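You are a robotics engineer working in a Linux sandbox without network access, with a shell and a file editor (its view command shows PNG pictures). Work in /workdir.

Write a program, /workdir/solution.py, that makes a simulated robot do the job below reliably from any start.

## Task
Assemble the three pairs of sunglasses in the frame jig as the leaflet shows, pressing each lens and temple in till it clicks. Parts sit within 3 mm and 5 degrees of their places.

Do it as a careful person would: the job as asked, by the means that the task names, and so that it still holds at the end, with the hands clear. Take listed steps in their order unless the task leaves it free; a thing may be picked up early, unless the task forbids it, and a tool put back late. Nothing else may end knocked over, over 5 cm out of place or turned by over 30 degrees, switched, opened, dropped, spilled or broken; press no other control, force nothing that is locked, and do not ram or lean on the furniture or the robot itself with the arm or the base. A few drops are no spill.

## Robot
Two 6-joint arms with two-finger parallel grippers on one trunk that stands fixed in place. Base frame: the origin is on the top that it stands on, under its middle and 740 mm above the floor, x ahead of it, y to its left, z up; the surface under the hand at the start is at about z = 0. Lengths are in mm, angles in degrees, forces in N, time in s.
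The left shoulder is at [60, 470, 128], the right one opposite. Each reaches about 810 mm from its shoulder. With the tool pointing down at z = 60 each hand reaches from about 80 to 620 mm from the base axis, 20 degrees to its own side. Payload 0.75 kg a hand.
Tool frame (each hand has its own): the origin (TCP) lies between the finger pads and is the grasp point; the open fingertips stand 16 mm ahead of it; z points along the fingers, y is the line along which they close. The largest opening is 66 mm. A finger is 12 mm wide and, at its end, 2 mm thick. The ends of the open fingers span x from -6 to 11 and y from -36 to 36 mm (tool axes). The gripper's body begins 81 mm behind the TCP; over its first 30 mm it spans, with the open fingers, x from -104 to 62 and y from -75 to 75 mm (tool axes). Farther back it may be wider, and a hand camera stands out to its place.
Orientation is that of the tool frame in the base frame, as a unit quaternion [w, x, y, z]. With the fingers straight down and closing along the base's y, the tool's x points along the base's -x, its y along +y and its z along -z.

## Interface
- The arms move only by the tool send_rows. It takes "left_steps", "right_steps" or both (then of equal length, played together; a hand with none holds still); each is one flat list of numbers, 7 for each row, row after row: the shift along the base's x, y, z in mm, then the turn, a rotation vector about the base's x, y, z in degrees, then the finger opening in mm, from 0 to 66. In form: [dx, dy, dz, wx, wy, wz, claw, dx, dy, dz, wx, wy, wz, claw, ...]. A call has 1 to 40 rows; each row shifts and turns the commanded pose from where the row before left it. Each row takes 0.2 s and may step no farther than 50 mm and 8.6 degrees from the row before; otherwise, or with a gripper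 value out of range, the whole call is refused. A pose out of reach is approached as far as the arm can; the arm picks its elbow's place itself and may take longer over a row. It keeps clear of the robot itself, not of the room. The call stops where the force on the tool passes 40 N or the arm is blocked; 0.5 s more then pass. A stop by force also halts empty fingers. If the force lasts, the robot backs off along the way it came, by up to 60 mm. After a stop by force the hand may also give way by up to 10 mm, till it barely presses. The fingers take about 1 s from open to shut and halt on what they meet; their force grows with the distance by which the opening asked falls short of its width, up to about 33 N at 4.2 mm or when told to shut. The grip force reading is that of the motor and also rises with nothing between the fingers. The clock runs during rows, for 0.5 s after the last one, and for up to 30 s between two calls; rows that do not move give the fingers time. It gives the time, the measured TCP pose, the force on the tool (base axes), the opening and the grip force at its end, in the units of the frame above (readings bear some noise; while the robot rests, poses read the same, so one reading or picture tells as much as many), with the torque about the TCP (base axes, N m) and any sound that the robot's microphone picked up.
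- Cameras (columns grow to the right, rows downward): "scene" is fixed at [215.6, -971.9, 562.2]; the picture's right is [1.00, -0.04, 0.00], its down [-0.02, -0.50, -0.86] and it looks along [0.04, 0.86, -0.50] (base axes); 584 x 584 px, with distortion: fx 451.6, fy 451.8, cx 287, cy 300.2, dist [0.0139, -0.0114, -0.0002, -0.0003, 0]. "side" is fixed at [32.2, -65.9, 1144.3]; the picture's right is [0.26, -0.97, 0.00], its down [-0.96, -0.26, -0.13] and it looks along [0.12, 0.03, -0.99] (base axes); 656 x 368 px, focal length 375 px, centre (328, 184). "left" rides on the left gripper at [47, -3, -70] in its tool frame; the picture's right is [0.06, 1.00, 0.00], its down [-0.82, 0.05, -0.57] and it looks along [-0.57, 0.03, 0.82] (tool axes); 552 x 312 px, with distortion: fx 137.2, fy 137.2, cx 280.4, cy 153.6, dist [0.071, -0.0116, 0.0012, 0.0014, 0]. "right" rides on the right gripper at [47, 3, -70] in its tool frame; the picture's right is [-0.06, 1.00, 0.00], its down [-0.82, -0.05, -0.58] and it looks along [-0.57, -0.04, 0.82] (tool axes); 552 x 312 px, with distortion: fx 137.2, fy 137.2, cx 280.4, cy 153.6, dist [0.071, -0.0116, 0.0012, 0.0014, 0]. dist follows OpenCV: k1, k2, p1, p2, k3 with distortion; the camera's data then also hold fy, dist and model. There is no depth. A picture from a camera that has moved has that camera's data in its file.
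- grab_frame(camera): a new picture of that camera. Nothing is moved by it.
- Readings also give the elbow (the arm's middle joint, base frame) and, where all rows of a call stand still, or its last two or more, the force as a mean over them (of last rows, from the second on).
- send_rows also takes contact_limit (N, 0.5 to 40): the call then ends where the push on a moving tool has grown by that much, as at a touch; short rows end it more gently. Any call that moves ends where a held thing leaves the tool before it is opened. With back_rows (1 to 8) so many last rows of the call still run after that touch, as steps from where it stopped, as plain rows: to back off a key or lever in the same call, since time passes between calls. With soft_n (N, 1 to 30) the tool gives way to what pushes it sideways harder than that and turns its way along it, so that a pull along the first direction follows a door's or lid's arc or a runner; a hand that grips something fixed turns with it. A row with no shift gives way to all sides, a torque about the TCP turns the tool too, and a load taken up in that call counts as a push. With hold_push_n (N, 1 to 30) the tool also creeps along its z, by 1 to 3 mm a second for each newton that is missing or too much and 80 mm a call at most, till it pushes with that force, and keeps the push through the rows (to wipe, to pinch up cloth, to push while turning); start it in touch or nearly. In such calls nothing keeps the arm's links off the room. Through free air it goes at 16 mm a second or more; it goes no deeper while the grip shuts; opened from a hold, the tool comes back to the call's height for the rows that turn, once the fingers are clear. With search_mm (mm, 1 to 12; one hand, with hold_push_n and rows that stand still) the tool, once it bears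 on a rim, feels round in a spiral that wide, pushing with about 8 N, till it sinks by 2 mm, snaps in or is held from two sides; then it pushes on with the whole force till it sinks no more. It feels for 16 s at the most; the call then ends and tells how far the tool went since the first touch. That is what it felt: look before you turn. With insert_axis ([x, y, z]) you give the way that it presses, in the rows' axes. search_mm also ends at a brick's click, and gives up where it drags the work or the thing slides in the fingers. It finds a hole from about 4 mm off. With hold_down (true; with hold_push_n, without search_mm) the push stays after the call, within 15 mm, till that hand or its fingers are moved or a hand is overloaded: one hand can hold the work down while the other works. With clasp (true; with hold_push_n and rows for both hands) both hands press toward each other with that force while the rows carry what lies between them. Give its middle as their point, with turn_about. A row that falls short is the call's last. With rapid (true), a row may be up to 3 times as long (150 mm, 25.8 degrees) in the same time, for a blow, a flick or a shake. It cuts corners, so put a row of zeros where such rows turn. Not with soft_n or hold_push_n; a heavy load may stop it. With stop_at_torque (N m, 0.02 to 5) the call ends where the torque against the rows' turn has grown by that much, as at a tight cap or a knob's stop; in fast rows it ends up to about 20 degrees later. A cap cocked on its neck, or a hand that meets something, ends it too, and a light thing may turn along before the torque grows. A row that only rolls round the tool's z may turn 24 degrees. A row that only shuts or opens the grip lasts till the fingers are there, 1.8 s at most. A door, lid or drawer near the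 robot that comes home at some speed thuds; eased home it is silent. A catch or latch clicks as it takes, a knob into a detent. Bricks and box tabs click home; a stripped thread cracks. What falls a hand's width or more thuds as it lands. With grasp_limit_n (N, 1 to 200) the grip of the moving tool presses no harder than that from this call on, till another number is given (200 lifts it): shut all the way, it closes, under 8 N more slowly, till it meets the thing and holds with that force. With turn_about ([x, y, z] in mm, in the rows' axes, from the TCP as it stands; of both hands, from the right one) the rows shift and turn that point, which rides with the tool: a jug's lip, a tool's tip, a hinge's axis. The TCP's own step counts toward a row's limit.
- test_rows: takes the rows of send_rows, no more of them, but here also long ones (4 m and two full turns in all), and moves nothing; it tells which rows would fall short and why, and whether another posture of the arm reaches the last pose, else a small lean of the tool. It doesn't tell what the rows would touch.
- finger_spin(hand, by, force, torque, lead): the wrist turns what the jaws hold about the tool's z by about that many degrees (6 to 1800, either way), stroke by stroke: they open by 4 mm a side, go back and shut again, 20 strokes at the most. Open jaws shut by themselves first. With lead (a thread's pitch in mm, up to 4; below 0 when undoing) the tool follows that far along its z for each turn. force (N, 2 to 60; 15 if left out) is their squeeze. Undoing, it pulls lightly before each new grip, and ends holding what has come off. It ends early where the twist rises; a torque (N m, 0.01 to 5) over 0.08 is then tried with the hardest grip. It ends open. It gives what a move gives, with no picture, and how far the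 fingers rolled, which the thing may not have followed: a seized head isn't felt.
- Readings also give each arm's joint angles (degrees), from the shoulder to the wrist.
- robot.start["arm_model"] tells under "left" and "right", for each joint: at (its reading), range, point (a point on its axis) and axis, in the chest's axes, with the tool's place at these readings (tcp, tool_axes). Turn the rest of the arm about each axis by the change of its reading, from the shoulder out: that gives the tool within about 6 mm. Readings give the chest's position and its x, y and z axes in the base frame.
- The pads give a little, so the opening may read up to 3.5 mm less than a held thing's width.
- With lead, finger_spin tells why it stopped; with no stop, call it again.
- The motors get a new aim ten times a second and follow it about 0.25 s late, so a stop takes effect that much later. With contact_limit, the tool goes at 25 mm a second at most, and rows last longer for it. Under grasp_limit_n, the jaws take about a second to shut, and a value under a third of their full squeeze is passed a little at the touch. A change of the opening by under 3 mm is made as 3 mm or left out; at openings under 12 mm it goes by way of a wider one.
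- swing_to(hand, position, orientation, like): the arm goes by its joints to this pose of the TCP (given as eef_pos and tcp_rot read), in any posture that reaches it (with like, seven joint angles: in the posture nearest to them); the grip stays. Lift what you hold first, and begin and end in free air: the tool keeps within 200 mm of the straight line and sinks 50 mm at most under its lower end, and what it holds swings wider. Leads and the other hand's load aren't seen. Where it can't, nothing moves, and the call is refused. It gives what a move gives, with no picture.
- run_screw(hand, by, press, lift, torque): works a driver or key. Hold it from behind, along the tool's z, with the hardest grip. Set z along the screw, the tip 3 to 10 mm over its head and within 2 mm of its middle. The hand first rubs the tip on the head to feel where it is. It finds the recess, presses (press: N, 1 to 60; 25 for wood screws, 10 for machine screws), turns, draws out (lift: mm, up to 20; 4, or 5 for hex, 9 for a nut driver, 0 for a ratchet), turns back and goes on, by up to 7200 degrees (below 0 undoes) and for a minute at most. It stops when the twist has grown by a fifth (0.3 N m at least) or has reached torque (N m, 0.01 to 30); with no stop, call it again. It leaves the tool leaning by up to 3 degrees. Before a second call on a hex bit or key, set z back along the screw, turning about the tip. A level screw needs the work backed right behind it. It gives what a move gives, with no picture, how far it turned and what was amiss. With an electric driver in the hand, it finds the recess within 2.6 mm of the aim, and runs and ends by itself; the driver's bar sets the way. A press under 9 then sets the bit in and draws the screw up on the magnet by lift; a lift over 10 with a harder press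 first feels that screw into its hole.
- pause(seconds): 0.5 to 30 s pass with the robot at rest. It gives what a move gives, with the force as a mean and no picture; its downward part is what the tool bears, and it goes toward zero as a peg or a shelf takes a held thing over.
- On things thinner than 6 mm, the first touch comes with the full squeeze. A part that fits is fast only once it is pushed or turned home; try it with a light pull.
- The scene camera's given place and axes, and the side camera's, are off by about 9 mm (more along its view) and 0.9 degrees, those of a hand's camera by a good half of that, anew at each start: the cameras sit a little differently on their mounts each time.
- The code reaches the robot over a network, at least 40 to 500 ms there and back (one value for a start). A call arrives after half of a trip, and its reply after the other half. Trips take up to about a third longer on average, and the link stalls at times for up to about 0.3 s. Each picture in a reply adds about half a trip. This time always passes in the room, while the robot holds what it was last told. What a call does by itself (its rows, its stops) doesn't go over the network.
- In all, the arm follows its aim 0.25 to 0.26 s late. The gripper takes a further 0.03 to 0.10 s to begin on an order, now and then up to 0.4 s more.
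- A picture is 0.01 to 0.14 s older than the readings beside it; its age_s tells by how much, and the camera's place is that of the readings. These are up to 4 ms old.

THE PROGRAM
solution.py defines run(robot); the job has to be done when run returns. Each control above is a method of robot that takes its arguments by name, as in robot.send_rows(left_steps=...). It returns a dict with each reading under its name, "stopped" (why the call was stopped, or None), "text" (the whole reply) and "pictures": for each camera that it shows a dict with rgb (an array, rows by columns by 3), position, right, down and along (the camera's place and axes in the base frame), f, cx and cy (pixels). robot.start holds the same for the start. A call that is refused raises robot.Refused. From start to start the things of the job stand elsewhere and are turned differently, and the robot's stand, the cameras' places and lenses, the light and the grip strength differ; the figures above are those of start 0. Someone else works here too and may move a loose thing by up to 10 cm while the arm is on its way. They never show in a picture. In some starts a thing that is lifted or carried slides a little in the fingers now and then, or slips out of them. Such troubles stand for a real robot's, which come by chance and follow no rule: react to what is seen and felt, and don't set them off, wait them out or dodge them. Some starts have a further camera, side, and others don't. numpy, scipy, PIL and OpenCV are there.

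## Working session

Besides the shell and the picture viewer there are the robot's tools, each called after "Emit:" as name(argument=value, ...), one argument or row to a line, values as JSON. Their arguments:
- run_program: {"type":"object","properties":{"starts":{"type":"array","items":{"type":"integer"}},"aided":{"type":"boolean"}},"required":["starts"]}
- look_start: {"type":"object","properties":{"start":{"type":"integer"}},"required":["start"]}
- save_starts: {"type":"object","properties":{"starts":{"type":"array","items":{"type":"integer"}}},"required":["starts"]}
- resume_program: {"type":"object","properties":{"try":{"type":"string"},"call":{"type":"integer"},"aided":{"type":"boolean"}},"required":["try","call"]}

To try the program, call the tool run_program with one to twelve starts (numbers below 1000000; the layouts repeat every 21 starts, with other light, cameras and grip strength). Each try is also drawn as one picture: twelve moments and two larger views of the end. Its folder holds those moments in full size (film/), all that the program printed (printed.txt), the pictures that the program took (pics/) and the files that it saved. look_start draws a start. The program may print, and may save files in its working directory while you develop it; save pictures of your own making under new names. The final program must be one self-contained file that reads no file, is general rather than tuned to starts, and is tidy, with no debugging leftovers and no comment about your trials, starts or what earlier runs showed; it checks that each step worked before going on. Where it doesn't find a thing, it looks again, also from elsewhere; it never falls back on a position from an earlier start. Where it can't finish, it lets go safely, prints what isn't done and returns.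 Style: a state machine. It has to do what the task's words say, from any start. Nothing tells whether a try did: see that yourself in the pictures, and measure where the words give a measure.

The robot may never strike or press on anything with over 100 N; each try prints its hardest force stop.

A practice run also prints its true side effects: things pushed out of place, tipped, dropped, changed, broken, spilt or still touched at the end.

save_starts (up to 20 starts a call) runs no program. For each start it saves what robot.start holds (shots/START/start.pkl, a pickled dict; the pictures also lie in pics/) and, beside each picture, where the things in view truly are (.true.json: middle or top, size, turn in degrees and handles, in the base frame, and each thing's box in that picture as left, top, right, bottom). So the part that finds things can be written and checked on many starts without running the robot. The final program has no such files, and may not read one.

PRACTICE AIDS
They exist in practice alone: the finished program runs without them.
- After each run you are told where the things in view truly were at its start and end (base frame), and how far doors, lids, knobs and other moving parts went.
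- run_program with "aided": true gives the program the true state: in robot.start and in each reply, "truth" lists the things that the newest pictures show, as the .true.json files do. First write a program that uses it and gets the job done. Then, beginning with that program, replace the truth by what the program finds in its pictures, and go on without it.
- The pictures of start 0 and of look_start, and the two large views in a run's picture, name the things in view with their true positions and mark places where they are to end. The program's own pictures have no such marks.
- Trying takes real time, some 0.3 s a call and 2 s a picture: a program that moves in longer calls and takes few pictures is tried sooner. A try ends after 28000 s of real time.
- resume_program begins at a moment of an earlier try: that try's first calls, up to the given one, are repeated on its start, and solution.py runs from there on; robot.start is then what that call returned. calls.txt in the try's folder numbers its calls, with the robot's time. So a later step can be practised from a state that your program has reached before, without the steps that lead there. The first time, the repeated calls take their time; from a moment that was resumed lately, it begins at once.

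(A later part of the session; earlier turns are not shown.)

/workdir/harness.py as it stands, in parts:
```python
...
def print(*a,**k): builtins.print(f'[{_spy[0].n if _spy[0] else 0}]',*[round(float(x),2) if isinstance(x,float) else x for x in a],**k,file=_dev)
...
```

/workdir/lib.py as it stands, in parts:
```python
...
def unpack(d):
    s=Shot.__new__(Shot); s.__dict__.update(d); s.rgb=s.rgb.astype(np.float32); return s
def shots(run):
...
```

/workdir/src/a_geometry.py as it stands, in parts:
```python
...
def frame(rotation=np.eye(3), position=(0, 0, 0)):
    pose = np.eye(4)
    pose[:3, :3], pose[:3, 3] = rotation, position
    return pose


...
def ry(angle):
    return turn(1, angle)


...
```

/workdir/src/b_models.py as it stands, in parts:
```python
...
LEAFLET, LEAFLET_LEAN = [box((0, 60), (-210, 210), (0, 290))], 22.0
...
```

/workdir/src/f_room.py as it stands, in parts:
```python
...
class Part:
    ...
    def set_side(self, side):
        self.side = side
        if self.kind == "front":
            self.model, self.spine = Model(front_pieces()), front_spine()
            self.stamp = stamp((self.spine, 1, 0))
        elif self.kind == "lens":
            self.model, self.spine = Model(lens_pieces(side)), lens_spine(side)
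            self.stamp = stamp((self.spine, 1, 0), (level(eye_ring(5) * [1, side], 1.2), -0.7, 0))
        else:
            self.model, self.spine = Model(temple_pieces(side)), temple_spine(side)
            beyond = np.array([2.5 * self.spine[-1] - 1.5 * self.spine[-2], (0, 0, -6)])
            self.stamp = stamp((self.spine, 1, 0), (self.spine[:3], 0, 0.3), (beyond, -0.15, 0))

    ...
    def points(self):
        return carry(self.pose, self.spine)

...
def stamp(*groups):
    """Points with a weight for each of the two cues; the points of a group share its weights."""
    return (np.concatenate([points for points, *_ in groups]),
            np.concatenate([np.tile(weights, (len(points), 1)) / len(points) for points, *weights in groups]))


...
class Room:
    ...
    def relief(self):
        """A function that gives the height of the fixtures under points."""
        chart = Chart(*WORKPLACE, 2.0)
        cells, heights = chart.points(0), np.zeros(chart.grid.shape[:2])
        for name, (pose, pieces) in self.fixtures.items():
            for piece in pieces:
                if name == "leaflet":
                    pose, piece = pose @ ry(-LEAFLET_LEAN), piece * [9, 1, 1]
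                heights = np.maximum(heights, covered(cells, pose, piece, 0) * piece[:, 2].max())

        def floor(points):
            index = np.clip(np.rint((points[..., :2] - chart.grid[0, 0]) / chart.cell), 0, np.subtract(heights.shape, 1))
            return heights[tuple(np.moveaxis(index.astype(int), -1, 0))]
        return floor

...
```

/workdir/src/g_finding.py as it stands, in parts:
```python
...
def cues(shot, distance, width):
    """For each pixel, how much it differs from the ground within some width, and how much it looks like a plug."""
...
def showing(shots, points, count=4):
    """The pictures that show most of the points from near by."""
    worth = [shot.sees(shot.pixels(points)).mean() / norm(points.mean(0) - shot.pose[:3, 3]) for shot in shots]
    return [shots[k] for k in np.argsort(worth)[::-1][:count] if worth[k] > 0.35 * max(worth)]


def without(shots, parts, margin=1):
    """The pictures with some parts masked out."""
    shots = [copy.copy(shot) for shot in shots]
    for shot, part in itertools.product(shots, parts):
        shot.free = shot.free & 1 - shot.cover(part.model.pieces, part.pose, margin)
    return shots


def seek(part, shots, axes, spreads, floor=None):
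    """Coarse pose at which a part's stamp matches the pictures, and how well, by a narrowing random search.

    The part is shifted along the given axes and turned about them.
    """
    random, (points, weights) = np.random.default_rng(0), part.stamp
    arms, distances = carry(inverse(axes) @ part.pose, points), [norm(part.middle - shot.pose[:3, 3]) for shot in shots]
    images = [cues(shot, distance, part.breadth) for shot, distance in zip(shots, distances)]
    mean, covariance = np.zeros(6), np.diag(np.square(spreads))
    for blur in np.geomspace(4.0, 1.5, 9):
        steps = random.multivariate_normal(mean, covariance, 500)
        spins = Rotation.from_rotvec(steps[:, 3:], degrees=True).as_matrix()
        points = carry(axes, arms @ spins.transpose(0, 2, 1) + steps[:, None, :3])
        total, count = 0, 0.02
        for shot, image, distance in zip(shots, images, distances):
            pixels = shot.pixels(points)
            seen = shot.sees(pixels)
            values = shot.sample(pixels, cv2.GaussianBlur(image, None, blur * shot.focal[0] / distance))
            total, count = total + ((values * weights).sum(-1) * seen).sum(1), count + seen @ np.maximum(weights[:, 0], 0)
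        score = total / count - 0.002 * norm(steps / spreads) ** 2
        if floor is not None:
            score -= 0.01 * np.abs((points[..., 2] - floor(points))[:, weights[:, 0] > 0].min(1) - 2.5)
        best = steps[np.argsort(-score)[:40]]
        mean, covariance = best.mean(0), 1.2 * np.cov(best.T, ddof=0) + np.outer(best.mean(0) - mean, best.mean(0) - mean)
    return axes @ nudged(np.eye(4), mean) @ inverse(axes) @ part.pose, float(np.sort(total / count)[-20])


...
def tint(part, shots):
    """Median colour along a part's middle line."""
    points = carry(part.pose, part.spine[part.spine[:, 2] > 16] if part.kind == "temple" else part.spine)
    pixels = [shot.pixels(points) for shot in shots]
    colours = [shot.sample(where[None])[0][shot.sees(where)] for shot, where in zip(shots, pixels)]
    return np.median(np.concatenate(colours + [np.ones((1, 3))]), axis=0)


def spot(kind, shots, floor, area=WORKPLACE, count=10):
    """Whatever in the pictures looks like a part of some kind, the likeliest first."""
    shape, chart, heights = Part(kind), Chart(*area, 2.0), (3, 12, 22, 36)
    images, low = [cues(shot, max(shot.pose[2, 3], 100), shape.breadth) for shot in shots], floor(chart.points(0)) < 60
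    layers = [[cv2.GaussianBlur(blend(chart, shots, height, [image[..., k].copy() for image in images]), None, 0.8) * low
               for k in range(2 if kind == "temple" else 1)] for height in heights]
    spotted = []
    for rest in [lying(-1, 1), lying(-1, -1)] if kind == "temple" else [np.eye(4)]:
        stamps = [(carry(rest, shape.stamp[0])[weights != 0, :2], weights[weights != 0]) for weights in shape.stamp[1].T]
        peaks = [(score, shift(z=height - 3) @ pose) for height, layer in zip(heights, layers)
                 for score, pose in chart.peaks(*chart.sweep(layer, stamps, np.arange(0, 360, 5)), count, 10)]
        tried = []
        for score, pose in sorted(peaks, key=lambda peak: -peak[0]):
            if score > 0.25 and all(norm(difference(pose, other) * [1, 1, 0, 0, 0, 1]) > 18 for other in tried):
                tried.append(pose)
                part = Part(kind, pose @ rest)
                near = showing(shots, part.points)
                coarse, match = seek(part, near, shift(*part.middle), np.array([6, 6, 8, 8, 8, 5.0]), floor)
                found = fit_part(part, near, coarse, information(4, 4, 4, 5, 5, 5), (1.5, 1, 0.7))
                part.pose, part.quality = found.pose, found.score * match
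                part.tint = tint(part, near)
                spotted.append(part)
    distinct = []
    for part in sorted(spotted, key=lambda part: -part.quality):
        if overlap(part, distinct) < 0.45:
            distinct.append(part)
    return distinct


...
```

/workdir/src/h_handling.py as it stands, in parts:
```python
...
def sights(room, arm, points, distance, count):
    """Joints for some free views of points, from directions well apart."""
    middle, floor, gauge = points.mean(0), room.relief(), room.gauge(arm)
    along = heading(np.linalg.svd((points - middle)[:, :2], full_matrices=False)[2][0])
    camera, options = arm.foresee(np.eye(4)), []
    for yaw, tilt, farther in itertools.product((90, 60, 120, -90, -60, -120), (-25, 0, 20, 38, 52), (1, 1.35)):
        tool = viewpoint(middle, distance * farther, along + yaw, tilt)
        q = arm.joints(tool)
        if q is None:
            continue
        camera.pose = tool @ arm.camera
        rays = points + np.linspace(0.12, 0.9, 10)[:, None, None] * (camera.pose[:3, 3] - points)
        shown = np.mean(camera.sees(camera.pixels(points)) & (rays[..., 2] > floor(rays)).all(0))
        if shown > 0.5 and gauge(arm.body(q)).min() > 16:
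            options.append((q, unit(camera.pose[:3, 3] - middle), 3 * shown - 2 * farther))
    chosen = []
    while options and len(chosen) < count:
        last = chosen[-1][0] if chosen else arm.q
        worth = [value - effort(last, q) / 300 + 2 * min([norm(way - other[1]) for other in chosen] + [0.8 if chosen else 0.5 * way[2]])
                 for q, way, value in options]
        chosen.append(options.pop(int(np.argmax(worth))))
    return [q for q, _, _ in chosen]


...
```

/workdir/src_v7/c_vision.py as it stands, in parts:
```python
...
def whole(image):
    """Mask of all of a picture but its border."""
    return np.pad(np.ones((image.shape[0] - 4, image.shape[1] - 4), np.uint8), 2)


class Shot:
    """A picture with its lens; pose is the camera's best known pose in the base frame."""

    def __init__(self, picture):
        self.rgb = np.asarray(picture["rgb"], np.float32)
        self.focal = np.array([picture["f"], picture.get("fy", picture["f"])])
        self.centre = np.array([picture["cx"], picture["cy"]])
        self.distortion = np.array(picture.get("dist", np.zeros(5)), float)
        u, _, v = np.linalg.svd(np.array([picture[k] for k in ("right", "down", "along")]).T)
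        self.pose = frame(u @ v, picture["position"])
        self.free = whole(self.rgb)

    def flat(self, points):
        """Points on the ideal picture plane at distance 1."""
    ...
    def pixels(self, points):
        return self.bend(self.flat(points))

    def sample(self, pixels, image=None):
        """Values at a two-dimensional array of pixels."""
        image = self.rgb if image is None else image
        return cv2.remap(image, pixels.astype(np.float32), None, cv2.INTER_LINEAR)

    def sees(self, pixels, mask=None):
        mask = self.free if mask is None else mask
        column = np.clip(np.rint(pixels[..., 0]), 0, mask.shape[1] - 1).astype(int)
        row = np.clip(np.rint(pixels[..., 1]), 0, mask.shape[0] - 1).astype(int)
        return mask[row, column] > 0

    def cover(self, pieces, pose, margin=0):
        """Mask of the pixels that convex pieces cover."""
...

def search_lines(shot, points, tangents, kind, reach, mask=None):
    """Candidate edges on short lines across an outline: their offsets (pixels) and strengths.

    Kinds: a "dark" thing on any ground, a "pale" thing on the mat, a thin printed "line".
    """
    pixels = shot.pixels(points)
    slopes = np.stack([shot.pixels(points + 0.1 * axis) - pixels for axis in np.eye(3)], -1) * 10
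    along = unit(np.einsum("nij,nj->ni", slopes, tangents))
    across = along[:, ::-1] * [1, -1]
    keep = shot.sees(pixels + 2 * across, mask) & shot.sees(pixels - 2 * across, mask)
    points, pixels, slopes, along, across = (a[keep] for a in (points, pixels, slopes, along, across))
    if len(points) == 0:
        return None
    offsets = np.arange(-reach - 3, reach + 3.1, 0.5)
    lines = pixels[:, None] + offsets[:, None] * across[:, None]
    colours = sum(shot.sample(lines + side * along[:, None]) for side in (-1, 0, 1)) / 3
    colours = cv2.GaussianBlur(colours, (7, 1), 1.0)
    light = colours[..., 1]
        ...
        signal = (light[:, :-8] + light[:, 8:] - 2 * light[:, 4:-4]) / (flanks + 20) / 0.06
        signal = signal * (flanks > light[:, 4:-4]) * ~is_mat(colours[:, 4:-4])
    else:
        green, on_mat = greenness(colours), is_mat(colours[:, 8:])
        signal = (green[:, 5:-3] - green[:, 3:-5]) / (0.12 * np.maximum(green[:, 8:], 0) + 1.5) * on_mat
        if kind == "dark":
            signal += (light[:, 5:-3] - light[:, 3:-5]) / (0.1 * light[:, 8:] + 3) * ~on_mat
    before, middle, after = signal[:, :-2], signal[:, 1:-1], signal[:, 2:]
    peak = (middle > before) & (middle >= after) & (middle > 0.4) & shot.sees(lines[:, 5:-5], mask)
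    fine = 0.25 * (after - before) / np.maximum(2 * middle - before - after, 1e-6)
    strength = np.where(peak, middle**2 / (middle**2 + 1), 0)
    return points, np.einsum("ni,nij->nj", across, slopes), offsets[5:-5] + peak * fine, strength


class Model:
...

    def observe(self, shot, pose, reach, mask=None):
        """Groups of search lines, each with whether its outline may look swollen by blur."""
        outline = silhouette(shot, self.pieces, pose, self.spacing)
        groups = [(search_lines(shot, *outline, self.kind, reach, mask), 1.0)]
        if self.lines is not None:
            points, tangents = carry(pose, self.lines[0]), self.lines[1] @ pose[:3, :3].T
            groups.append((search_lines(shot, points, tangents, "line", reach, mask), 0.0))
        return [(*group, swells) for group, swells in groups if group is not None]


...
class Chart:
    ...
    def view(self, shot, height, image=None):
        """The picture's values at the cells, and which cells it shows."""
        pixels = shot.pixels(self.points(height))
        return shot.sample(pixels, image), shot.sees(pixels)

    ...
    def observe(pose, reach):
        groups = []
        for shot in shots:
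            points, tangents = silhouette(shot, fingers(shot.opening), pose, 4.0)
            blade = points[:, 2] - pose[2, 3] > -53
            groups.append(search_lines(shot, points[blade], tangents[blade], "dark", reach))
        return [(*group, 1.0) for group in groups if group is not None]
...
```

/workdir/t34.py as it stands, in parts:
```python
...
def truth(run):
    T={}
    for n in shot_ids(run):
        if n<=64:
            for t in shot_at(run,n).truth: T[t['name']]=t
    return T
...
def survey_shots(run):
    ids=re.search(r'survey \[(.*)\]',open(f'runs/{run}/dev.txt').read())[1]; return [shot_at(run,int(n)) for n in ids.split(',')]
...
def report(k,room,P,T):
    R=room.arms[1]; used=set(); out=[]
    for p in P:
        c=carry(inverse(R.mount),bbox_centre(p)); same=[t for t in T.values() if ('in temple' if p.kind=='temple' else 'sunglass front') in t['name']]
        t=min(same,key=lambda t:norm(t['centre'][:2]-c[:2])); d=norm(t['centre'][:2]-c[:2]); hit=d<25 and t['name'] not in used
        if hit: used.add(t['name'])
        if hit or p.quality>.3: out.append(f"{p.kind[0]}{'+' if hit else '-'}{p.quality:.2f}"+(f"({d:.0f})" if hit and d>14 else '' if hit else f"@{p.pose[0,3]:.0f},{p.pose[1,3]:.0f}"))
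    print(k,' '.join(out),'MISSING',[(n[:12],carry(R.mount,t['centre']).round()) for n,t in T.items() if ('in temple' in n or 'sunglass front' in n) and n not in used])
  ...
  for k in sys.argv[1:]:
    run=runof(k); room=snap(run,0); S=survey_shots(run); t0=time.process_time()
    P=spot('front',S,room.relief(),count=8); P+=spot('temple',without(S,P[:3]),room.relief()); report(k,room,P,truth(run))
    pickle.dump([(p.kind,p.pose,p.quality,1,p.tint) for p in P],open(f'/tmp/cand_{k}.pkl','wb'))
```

View /workdir/v/a.png

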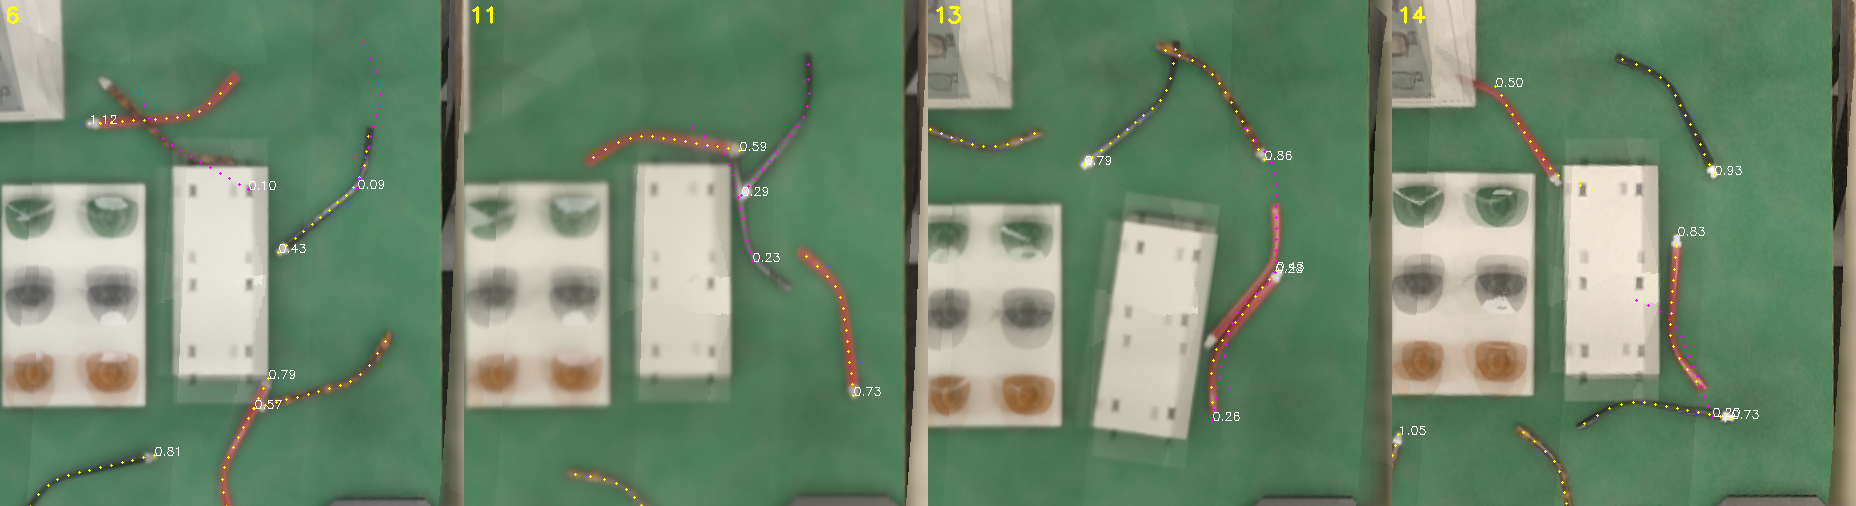

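```bash
cd /workdir; python - <<'E'
def sub(f,a,b):
    s=open(f).read(); assert s.count(a)>=1,(f,a); open(f,'w').write(s.replace(a,b,1))
c='src/c_vision.py'
sub(c,'''    """A picture with its lens; pose is the camera's best known pose in the base frame."""
''','''    """A picture with its lens and the camera's pose.

    free marks the pixels that may be used; surface holds the height of the fixture that a pixel shows.
    """
''')
sub(c,'''        self.free = whole(self.rgb)

    def flat''','''        self.free, self.surface = whole(self.rgb), None

    def flat''')
sub(c,'''    def sees(self, pixels, mask=None):
        mask = self.free if mask is None else mask
        column = np.clip(np.rint(pixels[..., 0]), 0, mask.shape[1] - 1).astype(int)
        row = np.clip(np.rint(pixels[..., 1]), 0, mask.shape[0] - 1).astype(int)
        return mask[row, column] > 0
''','''    def sees(self, pixels, heights):
        """Whether things at some heights can be seen at pixels."""
        column = np.clip(np.rint(pixels[..., 0]), 0, self.free.shape[1] - 1).astype(int)
        row = np.clip(np.rint(pixels[..., 1]), 0, self.free.shape[0] - 1).astype(int)
        return (self.free[row, column] > 0) & (self.surface is None or self.surface[row, column] < heights + 6)

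    def shows(self, points):
        return self.sees(self.pixels(points), points[..., 2])
''')
sub(c,'def search_lines(shot, points, tangents, kind, reach, mask=None):','def search_lines(shot, points, tangents, kind, reach):')
sub(c,'keep = shot.sees(pixels + 2 * across, mask) & shot.sees(pixels - 2 * across, mask)','keep = shot.sees(pixels + 2 * across, points[:, 2]) & shot.sees(pixels - 2 * across, points[:, 2])')
sub(c,'shot.sees(lines[:, 5:-5], mask)','shot.sees(lines[:, 5:-5], points[:, 2:])')
sub(c,'def observe(self, shot, pose, reach, mask=None):','def observe(self, shot, pose, reach):')
sub(c,'self.kind, reach, mask), 1.0)','self.kind, reach), 1.0)')
sub(c,'"line", reach, mask), 0.0)','"line", reach), 0.0)')
sub(c,'return shot.sample(pixels, image), shot.sees(pixels)','return shot.sample(pixels, image), shot.sees(pixels, height)')
g='src/g_finding.py'
sub(g,'shot.sees(shot.pixels(points)).mean()','shot.shows(points).mean()')
sub(g,'seen = shot.sees(pixels)','seen = shot.sees(pixels, points[..., 2])')
sub(g,'''    pixels = [shot.pixels(points) for shot in shots]
    colours = [shot.sample(where[None])[0][shot.sees(where)] for shot, where in zip(shots, pixels)]
''','''    colours = [shot.sample(shot.pixels(points)[None])[0][shot.shows(points)] for shot in shots]
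''')
sub(g,'''def without(shots, parts, margin=1):''','''def screened(shots, fixtures):
    """The pictures, with a note of what the fixtures hide."""
    for shot in shots:
        shot.surface = np.zeros(shot.free.shape, np.uint8)
        for name, (pose, pieces) in fixtures.items():
            for height in (250,) if name == "leaflet" else (12, 18, 23, 28, 34):
                slices = [np.maximum(piece, [-np.inf, -np.inf, height % 250]) for piece in pieces if piece[:, 2].max() >= height]
                shot.surface = np.maximum(shot.surface, height * shot.cover(slices, pose))
    return shots


def without(shots, parts, margin=1):''')
sub(g,'count = 0, 0.02','count = 0, 0.1')
sub(g,'''    images, low = [cues(shot, max(shot.pose[2, 3], 100), shape.breadth) for shot in shots], floor(chart.points(0)) < 60
''','''    images = [cues(shot, max(shot.pose[2, 3], 100), shape.breadth) for shot in shots]
''')
sub(g,'None, 0.8) * low','None, 0.8)')
f='src/f_room.py'
sub(f,'''        for name, (pose, pieces) in self.fixtures.items():
            for piece in pieces:
                if name == "leaflet":
                    pose, piece = pose @ ry(-LEAFLET_LEAN), piece * [9, 1, 1]
                heights''','''        for name, (pose, pieces) in self.fixtures.items():
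            for piece in pieces if name != "leaflet" else []:
                heights''')
sub(f,'stamp((self.spine, 1, 0), (self.spine[:3], 0, 0.3), (beyond, -0.15, 0))','stamp((self.spine[3:], 0.93, -0.35), (self.spine[:3], 0.07, 0.25), (beyond, -0.15, 0))')
sub('src/h_handling.py','camera.sees(camera.pixels(points))','camera.shows(points)')
sub('lib.py','s=Shot.__new__(Shot); s.__dict__.update(d);','s=Shot.__new__(Shot); s.surface=None; s.__dict__.update(d);')
sub('t34.py',"S=survey_shots(run); t0","S=screened(survey_shots(run),room.fixtures); t0")
sub('t34.py',"report(k,room,P,truth(run))","""report(k,room,P,truth(run)); print('   ',round(time.process_time()-t0))
    sure=P[:3]+[p for p in P if p.kind=='temple' and p.quality>.5]
    if len(sure)<9: P=sure+spot('temple',without(S,sure),room.relief()); report(k,room,P,truth(run))""")
E
time (python t34.py 6 11 2 9 8 > /tmp/a.txt &  python t34.py 13 14 15 19 3 > /tmp/b.txt; wait); cat /tmp/a.txt /tmp/b.txt
```

```text
6 f+0.81 f+0.69(15) f+0.44(17) t+1.63 t+1.62 t+1.44(23) t-1.40@162,-217 t-0.94@86,-451 t+0.79 t+0.56 t-0.51@-162,-341 t-0.43@210,-371 t-0.37@165,-279 t-0.33@153,-163 MISSING [('red left-han', array([ 178., -274.,    5.]))]
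    23
11 f+0.65 f+0.51 f+0.44 t+1.49 t+1.46 t+0.89 t+0.72(25) t+0.69 t-0.45@137,-242 t-0.34@-9,-500 t-0.34@180,-449 t+0.09 MISSING []
    23
11 f+0.65 f+0.51 f+0.44 t+1.49 t+1.46 t+0.89 t+0.72(25) t+0.69 t-0.86@135,-396 t+0.43 t-0.31@127,-247 MISSING []
2 f+0.72 f+0.69 f+0.63 t+1.83 t+1.60 t-0.97@-108,-400 t+0.94 t+0.92 t+0.71 MISSING [('black right-', array([ -40., -397.,    3.]))]
    23
9 f+0.84 f+0.60(17) f+0.55(17) t+1.76 t-1.22@122,-155 t+0.95 t+0.91 t+0.84 t-0.82@-170,-287 t+0.75 t-0.44@126,13 t-0.33@148,-271 t-0.33@134,-56 MISSING [('brown left-h', array([116., -86.,   4.]))]
    24
8 f+0.65 f+0.52(14) f+0.47(14) t-1.40@113,-420 t+0.90 t+0.79 t-0.74@-151,-418 t+0.67 t+0.66 t+0.57 t+0.48 MISSING []
    24
13 f+0.76 f+0.48 f+0.46 t+1.52 t+1.24 t-0.99@86,-462 t+0.84 t+0.75 t+0.64 t+0.60 t-0.37@-109,-401 MISSING []
    23
14 f+0.69 f+0.61 f+0.60 f-0.31@-50,-386 t+1.00 t+0.98 t+0.89 t+0.85 t+0.78 t+0.68 t-0.37@-54,256 MISSING []
    24
15 f+0.84 f+0.67 f+0.58 f-0.31@-264,114 t+1.79(21) t-1.43@-137,2 t+1.26 t+1.23 t+0.99 t+0.87 t+0.75 t-0.36@170,-445 t-0.35@-138,293 MISSING []
    24
19 f+0.89 f+0.61 f+0.58 f-0.31@198,-305 t-1.60@201,-233 t+1.58 t+1.44 t+0.97 t+0.84 t+0.78 t+0.67 t-0.53@-185,272 t-0.51@184,-186 MISSING []
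    23
3 f+0.68 f+0.53 f+0.44 f-0.40@238,-318 f-0.34@208,-404 t+1.49 t-1.39@175,-333 t-1.29@-272,-324 t-0.98@273,-257 t+0.95 t+0.87 t-0.79@113,-414 t-0.52@117,-414 t+0.44 t-0.36@235,-269 t-0.32@88,-282 MISSING [('brown left-h', array([ 204., -266.,    4.])), ('brown right-', array([  45., -479.,   12.]))]
    24
real	2m16.181s
user	4m0.569s
sys	0m13.075s
```

```bash
cd /workdir && ls src && wc -l src/*.py && cat mk.py && cat src/a_geometry.py src/b_models.py
```

```text
a_geometry.py
b_models.py
c_vision.py
d_arm.py
e_calibration.py
f_room.py
g_finding.py
h_handling.py
  135 src/a_geometry.py
  150 src/b_models.py
  294 src/c_vision.py
  252 src/d_arm.py
   91 src/e_calibration.py
  154 src/f_room.py
  166 src/g_finding.py
   59 src/h_handling.py
 1301 total
"""mk.py [probe.py]: dev build of solution.py; 'final' = sources only"""
import sys,glob
src='\n\n'.join(open(f).read() for f in sorted(glob.glob('/workdir/src/*.py')))
if sys.argv[1:]!=['final']:
    src+='\n\n'+open('/workdir/harness.py').read()
    for f in sys.argv[1:]: src+='\n\n'+open(f).read()
compile(src,'solution.py','exec'); open('/workdir/solution.py','w').write(src)
import copy
import itertools

import cv2
import numpy as np
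from scipy.optimize import least_squares
from scipy.sparse.csgraph import dijkstra
from scipy.spatial import cKDTree
from scipy.spatial.transform import Rotation


# ---------------------------------------------------------------- poses (mm, degrees)

def frame(rotation=np.eye(3), position=(0, 0, 0)):
    pose = np.eye(4)
    pose[:3, :3], pose[:3, 3] = rotation, position
    return pose


def shift(x=0.0, y=0.0, z=0.0):
    return frame(position=(x, y, z))


def turn(axis, angle):
    c, s = np.cos(np.radians(angle)), np.sin(np.radians(angle))
    j, k = (axis + 1) % 3, (axis + 2) % 3
    pose = np.eye(4)
    pose[j, j], pose[j, k], pose[k, j], pose[k, k] = c, -s, s, c
    return pose


def rx(angle):
    return turn(0, angle)


def ry(angle):
    return turn(1, angle)


def rz(angle):
    return turn(2, angle)


def inverse(pose):
    return frame(pose[:3, :3].T, -pose[:3, :3].T @ pose[:3, 3])


def carry(pose, points):
    return np.asarray(points, float) @ pose[:3, :3].T + pose[:3, 3]


def nudged(pose, step):
    """The pose shifted by step[:3] and turned by step[3:] about its own origin, in outer axes."""
    spin = cv2.Rodrigues(np.radians(np.asarray(step[3:6], float)))[0]
    return frame(spin @ pose[:3, :3], pose[:3, 3] + step[:3])


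def difference(goal, pose):
    """The step with which nudged() takes pose to goal."""
    spin = Rotation.from_matrix(goal[:3, :3] @ pose[:3, :3].T).as_rotvec(degrees=True)
    return np.r_[goal[:3, 3] - pose[:3, 3], spin]


def heading(vector):
    return np.degrees(np.arctan2(vector[1], vector[0]))


def norm(vectors):
    return np.linalg.norm(vectors, axis=-1)


def unit(vectors):
    return vectors / np.maximum(norm(vectors)[..., None], 1e-9)


def box(xs, ys, zs):
    return np.array(list(itertools.product(xs, ys, zs)), float)


def information(*spreads):
    return np.diag(1 / np.square(np.array(spreads, float)))


# ---------------------------------------------------------------- arm kinematics

UPPER_ARM, ELBOW_OFFSET, FOREARM, HAND = 300.0, 59.6, 300.0, 199.85
JOINT_LOW = np.array([-170, -98, 34, -165, 12, -168.0])
JOINT_HIGH = np.array([170, 66, 170, 165, 121, 168.0])
DOWN = ry(180)
FLANGE = ry(90)


def links(shoulder, q):
    """Frames at the elbow, the wrist and the tool."""
    elbow = frame(position=shoulder) @ rz(q[0]) @ ry(q[1]) @ shift(ELBOW_OFFSET, 0, UPPER_ARM)
    wrist = elbow @ ry(q[2] - 90) @ shift(FOREARM) @ rx(q[3]) @ ry(q[4]) @ rx(q[5])
    return elbow, wrist, wrist @ shift(HAND) @ FLANGE


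def forward(shoulder, q):
    return links(shoulder, q)[2]


def backward(shoulder, pose):
    """Joint angles for a tool pose, elbow up and wrist bent down; None out of reach."""
    wrist = pose[:3, 3] - HAND * pose[:3, 2] - shoulder
    upper, span = np.hypot(UPPER_ARM, ELBOW_OFFSET), norm(wrist)
    if not 20 < span < upper + FOREARM:
        return None
    crank = np.degrees(np.arctan2(ELBOW_OFFSET, UPPER_ARM))
    at_shoulder = np.degrees(np.arccos((upper**2 + span**2 - FOREARM**2) / (2 * upper * span)))
    at_elbow = np.degrees(np.arccos((upper**2 + FOREARM**2 - span**2) / (2 * upper * FOREARM)))
    q1 = heading(wrist)
    q2 = heading([wrist[2], norm(wrist[:2])]) - at_shoulder - crank
    q3 = 180 - at_elbow + crank
    m = (rz(q1) @ ry(q2 + q3 - 90))[:3, :3].T @ pose[:3, :3] @ FLANGE[:3, :3].T
    q5 = np.degrees(np.arccos(np.clip(m[0, 0], -1, 1)))
    return np.array([q1, q2, q3, heading([-m[2, 0], m[1, 0]]), q5, heading([m[0, 2], m[0, 1]])])


def jacobian(shoulder, q):
    """Shift (mm) and turn (degrees) of the tool for a degree of each joint."""
    pose = forward(shoulder, q)
    return np.array([difference(forward(shoulder, q + 0.001 * step), pose) for step in np.eye(6)]).T / 0.001


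def between(start, goal, count):
    """Poses evenly spaced on the straight way, the goal included."""
    step = difference(goal, start)
    return [nudged(start, step * k / count) for k in range(1, count + 1)]


def steps_needed(start, goal, length, angle):
    step = difference(goal, start)
    return int(np.ceil(max(norm(step[:3]) / length, norm(step[3:]) / angle, 1e-6)))
# ---------------------------------------------------------------- shapes of the things

def oval(harmonics, angles):
    """Points of a closed curve given by the Fourier terms of its radius."""
    radius = harmonics[0] + sum(c * np.cos(k * angles) + s * np.sin(k * angles)
                                for k, (c, s) in enumerate(harmonics[1:], 1))
    return np.c_[radius * np.cos(angles), radius * np.sin(angles)]


def level(points, height):
    return np.c_[points, np.full(len(points), height)]


def prism(profile, ys):
    """Corners of an (x, z) profile drawn out along y."""
    return np.array([(x, y, z) for y in ys for x, z in profile], float)


def tube(sections):
    """Convex pieces between a row of cross-sections."""
    return [np.r_[a, b] for a, b in zip(sections, sections[1:])]


def mirrored(pieces, side):
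    return [piece * [1, side, 1] for piece in pieces]


def skin(xs, ys, zs, spacing):
    """Points on the faces of a box."""
    points = box(*[np.linspace(a, b, int(np.ceil((b - a) / spacing)) + 1) for a, b in (xs, ys, zs)])
    return points[((points == points.min(0)) | (points == points.max(0))).any(1)]


# The jig's frame: origin at mat level under the middle station, x towards the fronts' top edge.
JIG_TOP, EYE_CENTRE = 12.0, 34.5
STATIONS = {"red": 80.0, "brown": 0.0, "black": -80.0}
LENS_COLOURS = {"red": "grey", "brown": "orange", "black": "green"}
PRINTED_EYE = (27.67, (0, 0.72), (-2.32, -0.37), (-1.57, 0.01), (-0.89, 0.01), (0.47, -0.12), (0.28, 0.08), (0.1, 0))
JIG_PLATE = box((-125.3, 122.7), (-97, 97), (0, JIG_TOP))
SEATS = [box((station - 1, station + 23), (65 * side, 78 * side), (JIG_TOP, 20))
         for station in STATIONS.values() for side in (1, -1)]

POST_TOP, POSTS = 23.3, box((-76, 0, 76), (-37, 37), [0])
TRAY = [box((-105, 105), (-68, 68), (0, 6))] + [box((-10, 10), (-10, 10), (6, POST_TOP)) + post for post in POSTS]
REST = [box((-115, 115), (-80, 80), (0, 6.5))] + [box((-108, 108), (y - 3.5, y + 3.5), (6, 18)) for y in (-58, -11, 11, 58)]
HOLDER = [box((-100, 100), (-40, 40), (0, 34))]
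LEAFLET, LEAFLET_LEAN = [box((0, 60), (-210, 210), (0, 290))], 22.0
TRUNK = [box((-80, 62), (-62, 62), (0, 40)), box((-80, 35), (-35, 35), (0, 700))]
PEDESTAL = [box((-200, 102), (-102, 102), (0, 14)), box((-60, 60), (-60, 60), (0, 170))]
NEIGHBOURS = [box((-250, 900), (-900, -605), (0, 250)), box((-150, 900), (470, 900), (0, 170)), box((430, 900), (-900, 900), (0, 900))]


def printed_lines():
    angles = np.linspace(0, 2 * np.pi, 44, endpoint=False)
    ring, ahead = oval(PRINTED_EYE, angles), oval(PRINTED_EYE, angles + 0.01)
    points, tangents = [], []
    for station, side in itertools.product(STATIONS.values(), (-1, 1)):
        points.append(level((ring + [station, EYE_CENTRE]) * [1, side], JIG_TOP))
        tangents.append(level(unit(ahead - ring) * [1, side], 0))
    return np.concatenate(points), np.concatenate(tangents)


# A front lies on its face, its left eye at +y. A lens has the axes of its front.
EYE = (20.08, (-0.6, 0.71), (-2.73, -0.43), (-1.29, -0.03), (-0.74, 0.12), (0.55, -0.14), (0.44, 0.08), (0.14, 0))
AROUND = np.linspace(0, 2 * np.pi, 29)
RIM_TOP, LENS_THICKNESS, SOCKET_MOUTH = 5.7, 2.5, np.array([10.9, 66.4, 11.8])


def eye_ring(outward):
    """The edge of the left eye's opening, moved outward by some millimetres."""
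    normals = unit(oval(EYE, AROUND + 0.01) - oval(EYE, AROUND - 0.01))[:, ::-1] * [1, -1]
    return oval(EYE, AROUND) + normals * np.reshape(outward, (-1, 1))


def front_pieces():
    wall = 6.46 + 0.98 * np.cos(AROUND) + 0.28 * np.cos(2 * AROUND) - 0.19 * np.cos(3 * AROUND)
    profile = [(0, 0.7), (0.9, 0), (wall - 1, 0), (wall, 3.1), (wall, 4.8),
               (wall - 0.85, RIM_TOP), (1.8, RIM_TOP), (0, 2.4)]
    rim = np.stack([level(eye_ring(outward) + [0, EYE_CENTRE], z) for outward, z in profile], 1)
    bridge = [prism([(x + 3 * np.cos(a), 3 + 3.6 * np.sin(a)) for a in np.radians(np.arange(0, 360, 45))], [y])
              for x, y in ((11.2, 0), (10.9, 4), (9.5, 9.5))]
    hinge = [box((5.6, 16.2), (62.5, 70.3), (0, SOCKET_MOUTH[2])), box((5.6, 16.2), (60, 62.5), (0, 6.5))]
    nose_pad = np.array([(-4.9, 8.9, 10.5), (-9.1, 12.2, 8.3), (-0.5, 6.9, 7.3), (-9, 9.8, 7.5), (0, 9.5, 5), (-15, 14, 5)])
    half = tube(rim) + tube(bridge) + hinge + [nose_pad]
    return half + mirrored(half, -1)


def front_spine():
    half = np.r_[level(eye_ring(3.3)[1:] + [0, EYE_CENTRE], 3), [(11, 2.5, 3), (11, 66.5, 3), (11, 66.5, 8)]]
    return np.r_[half, half * [1, -1, 1]]


def lens_pieces(side):
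    ring = eye_ring(0.6)
    return mirrored([np.r_[level(ring, 0), level(ring, LENS_THICKNESS)]], side)


def lens_spine(side):
    return level(np.r_[eye_ring(-3)[1:], 0.65 * eye_ring(0)[1::2]] * [1, side], 1.2)


# A temple stands on its plug, its hook towards -x. Knots of the right one: x, y, z, half width, half thickness.
TEMPLE = np.array([(0, 0, 12, 4.1, 1.8), (0, 0.15, 35, 3.75, 1.7), (0, 0.6, 55, 3.3, 1.65), (0, 1.3, 72, 2.9, 1.6),
                   (0, 2.15, 85, 2.6, 1.55), (-0.6, 2.95, 94, 2.45, 1.5), (-2.55, 3.8, 102, 2.4, 1.55),
                   (-5.95, 4.8, 110, 2.4, 1.6), (-11.05, 6, 118, 2.7, 1.65), (-17.55, 7.25, 126, 3.1, 1.7),
                   (-24.65, 8.8, 134, 3.6, 1.8), (-34.4, 11.05, 144.8, 3.55, 1.6)])
PLUG_LENGTH = 6.0


def temple_pieces(side):
    across = unit(np.gradient(TEMPLE[:, :3] * [1, 0, 1], axis=0))[:, ::-1] * [1, 0, -1]
    octagon = [(1, 0.7), (0.78, 1), (-0.78, 1), (-1, 0.7), (-1, -0.7), (-0.78, -1), (0.78, -1), (1, -0.7)]
    arm = np.stack([TEMPLE[:, :3] + u * across * TEMPLE[:, 3:4] + v * TEMPLE[:, 4:] * [0, 1, 0] for u, v in octagon], 1)
    metal = [box((-2.8, 2.8), (-1.3, 1.3), (0, PLUG_LENGTH)), box((-4.3, 4.3), (-2.3, 2.3), (PLUG_LENGTH, 12))]
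    return mirrored(metal + tube(arm), -side)


def temple_spine(side):
    heights = np.arange(2, 145, 3.5)
    return np.stack([np.interp(heights, np.r_[0, TEMPLE[:, 2]], np.r_[0, TEMPLE[:, k]]) for k in range(3)], 1) * [1, -side, 1]


# The hand, in the tool's frame.
FINGERTIP, SHUT_OVERLAP, PAD_MIDDLE = 16.9, 2.1, 3.6
FINGER = [
    np.r_[box((-1.44, 8.58), (-0.13, 1.82), [FINGERTIP]),
          [(-31.2, 8.29, -65.8), (13.2, 8.29, -65.8), (18.7, 23.92, -33.7), (-15.4, 23.92, -29.8), (14.6, 23.92, -65.8)]],
    prism([(17.7, -58.7), (21.2, -58.0), (23.9, -56.4), (25.4, -54.8), (26.5, -52.9), (27.1, -50.8),
           (27.4, -48.3), (26.9, -45.5), (25.4, -42.5), (16.6, -33.2)], (12, 26.51)),
    box((-0.4, 19.6), (12, 26.51), (-71.8, -54.8)),
]
FINGER_SKIN = np.r_[
    np.concatenate([skin((-1.5 - 0.36 * back, 8.6 + 0.2 * back), (0.1 * back, 1.8 + 0.47 * back),
                         (FINGERTIP - back,) * 2, 3.5 + 0.2 * back) for back in (0, 3, 7, 12, 18, 26, 35, 45)]),
    skin((-31, 28), (8, 27), (-70, -38), 16), skin((-26, 26), (0, 42), (-84, -68), 18)]
HAND_BOXES = [((-30, 30), (-75, 75), (-111, -81)), ((30, 62), (-14, 14), (-96, -64)),
              ((-106, -52), (-23, 23), (-145, -95)), ((-52, -30), (-18, 18), (-145, -111)),
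              ((-30, 30), (-30, 30), (-222, -111))]
HAND_SKIN = np.concatenate([skin(*limits, 16) for limits in HAND_BOXES])
FOREARM_SKIN = skin((40, FOREARM), (-32, 32), (-25, 25), 26)


def fingers(opening):
    half = (opening if opening > 0.3 else -SHUT_OVERLAP) / 2
    return [(piece + [0, half, 0]) * [1, side, 1] for side in (1, -1) for piece in FINGER]


def finger_skin(opening):
    half = FINGER_SKIN + [0, opening / 2, 0]
    return np.r_[half, half * [1, -1, 1]]
```

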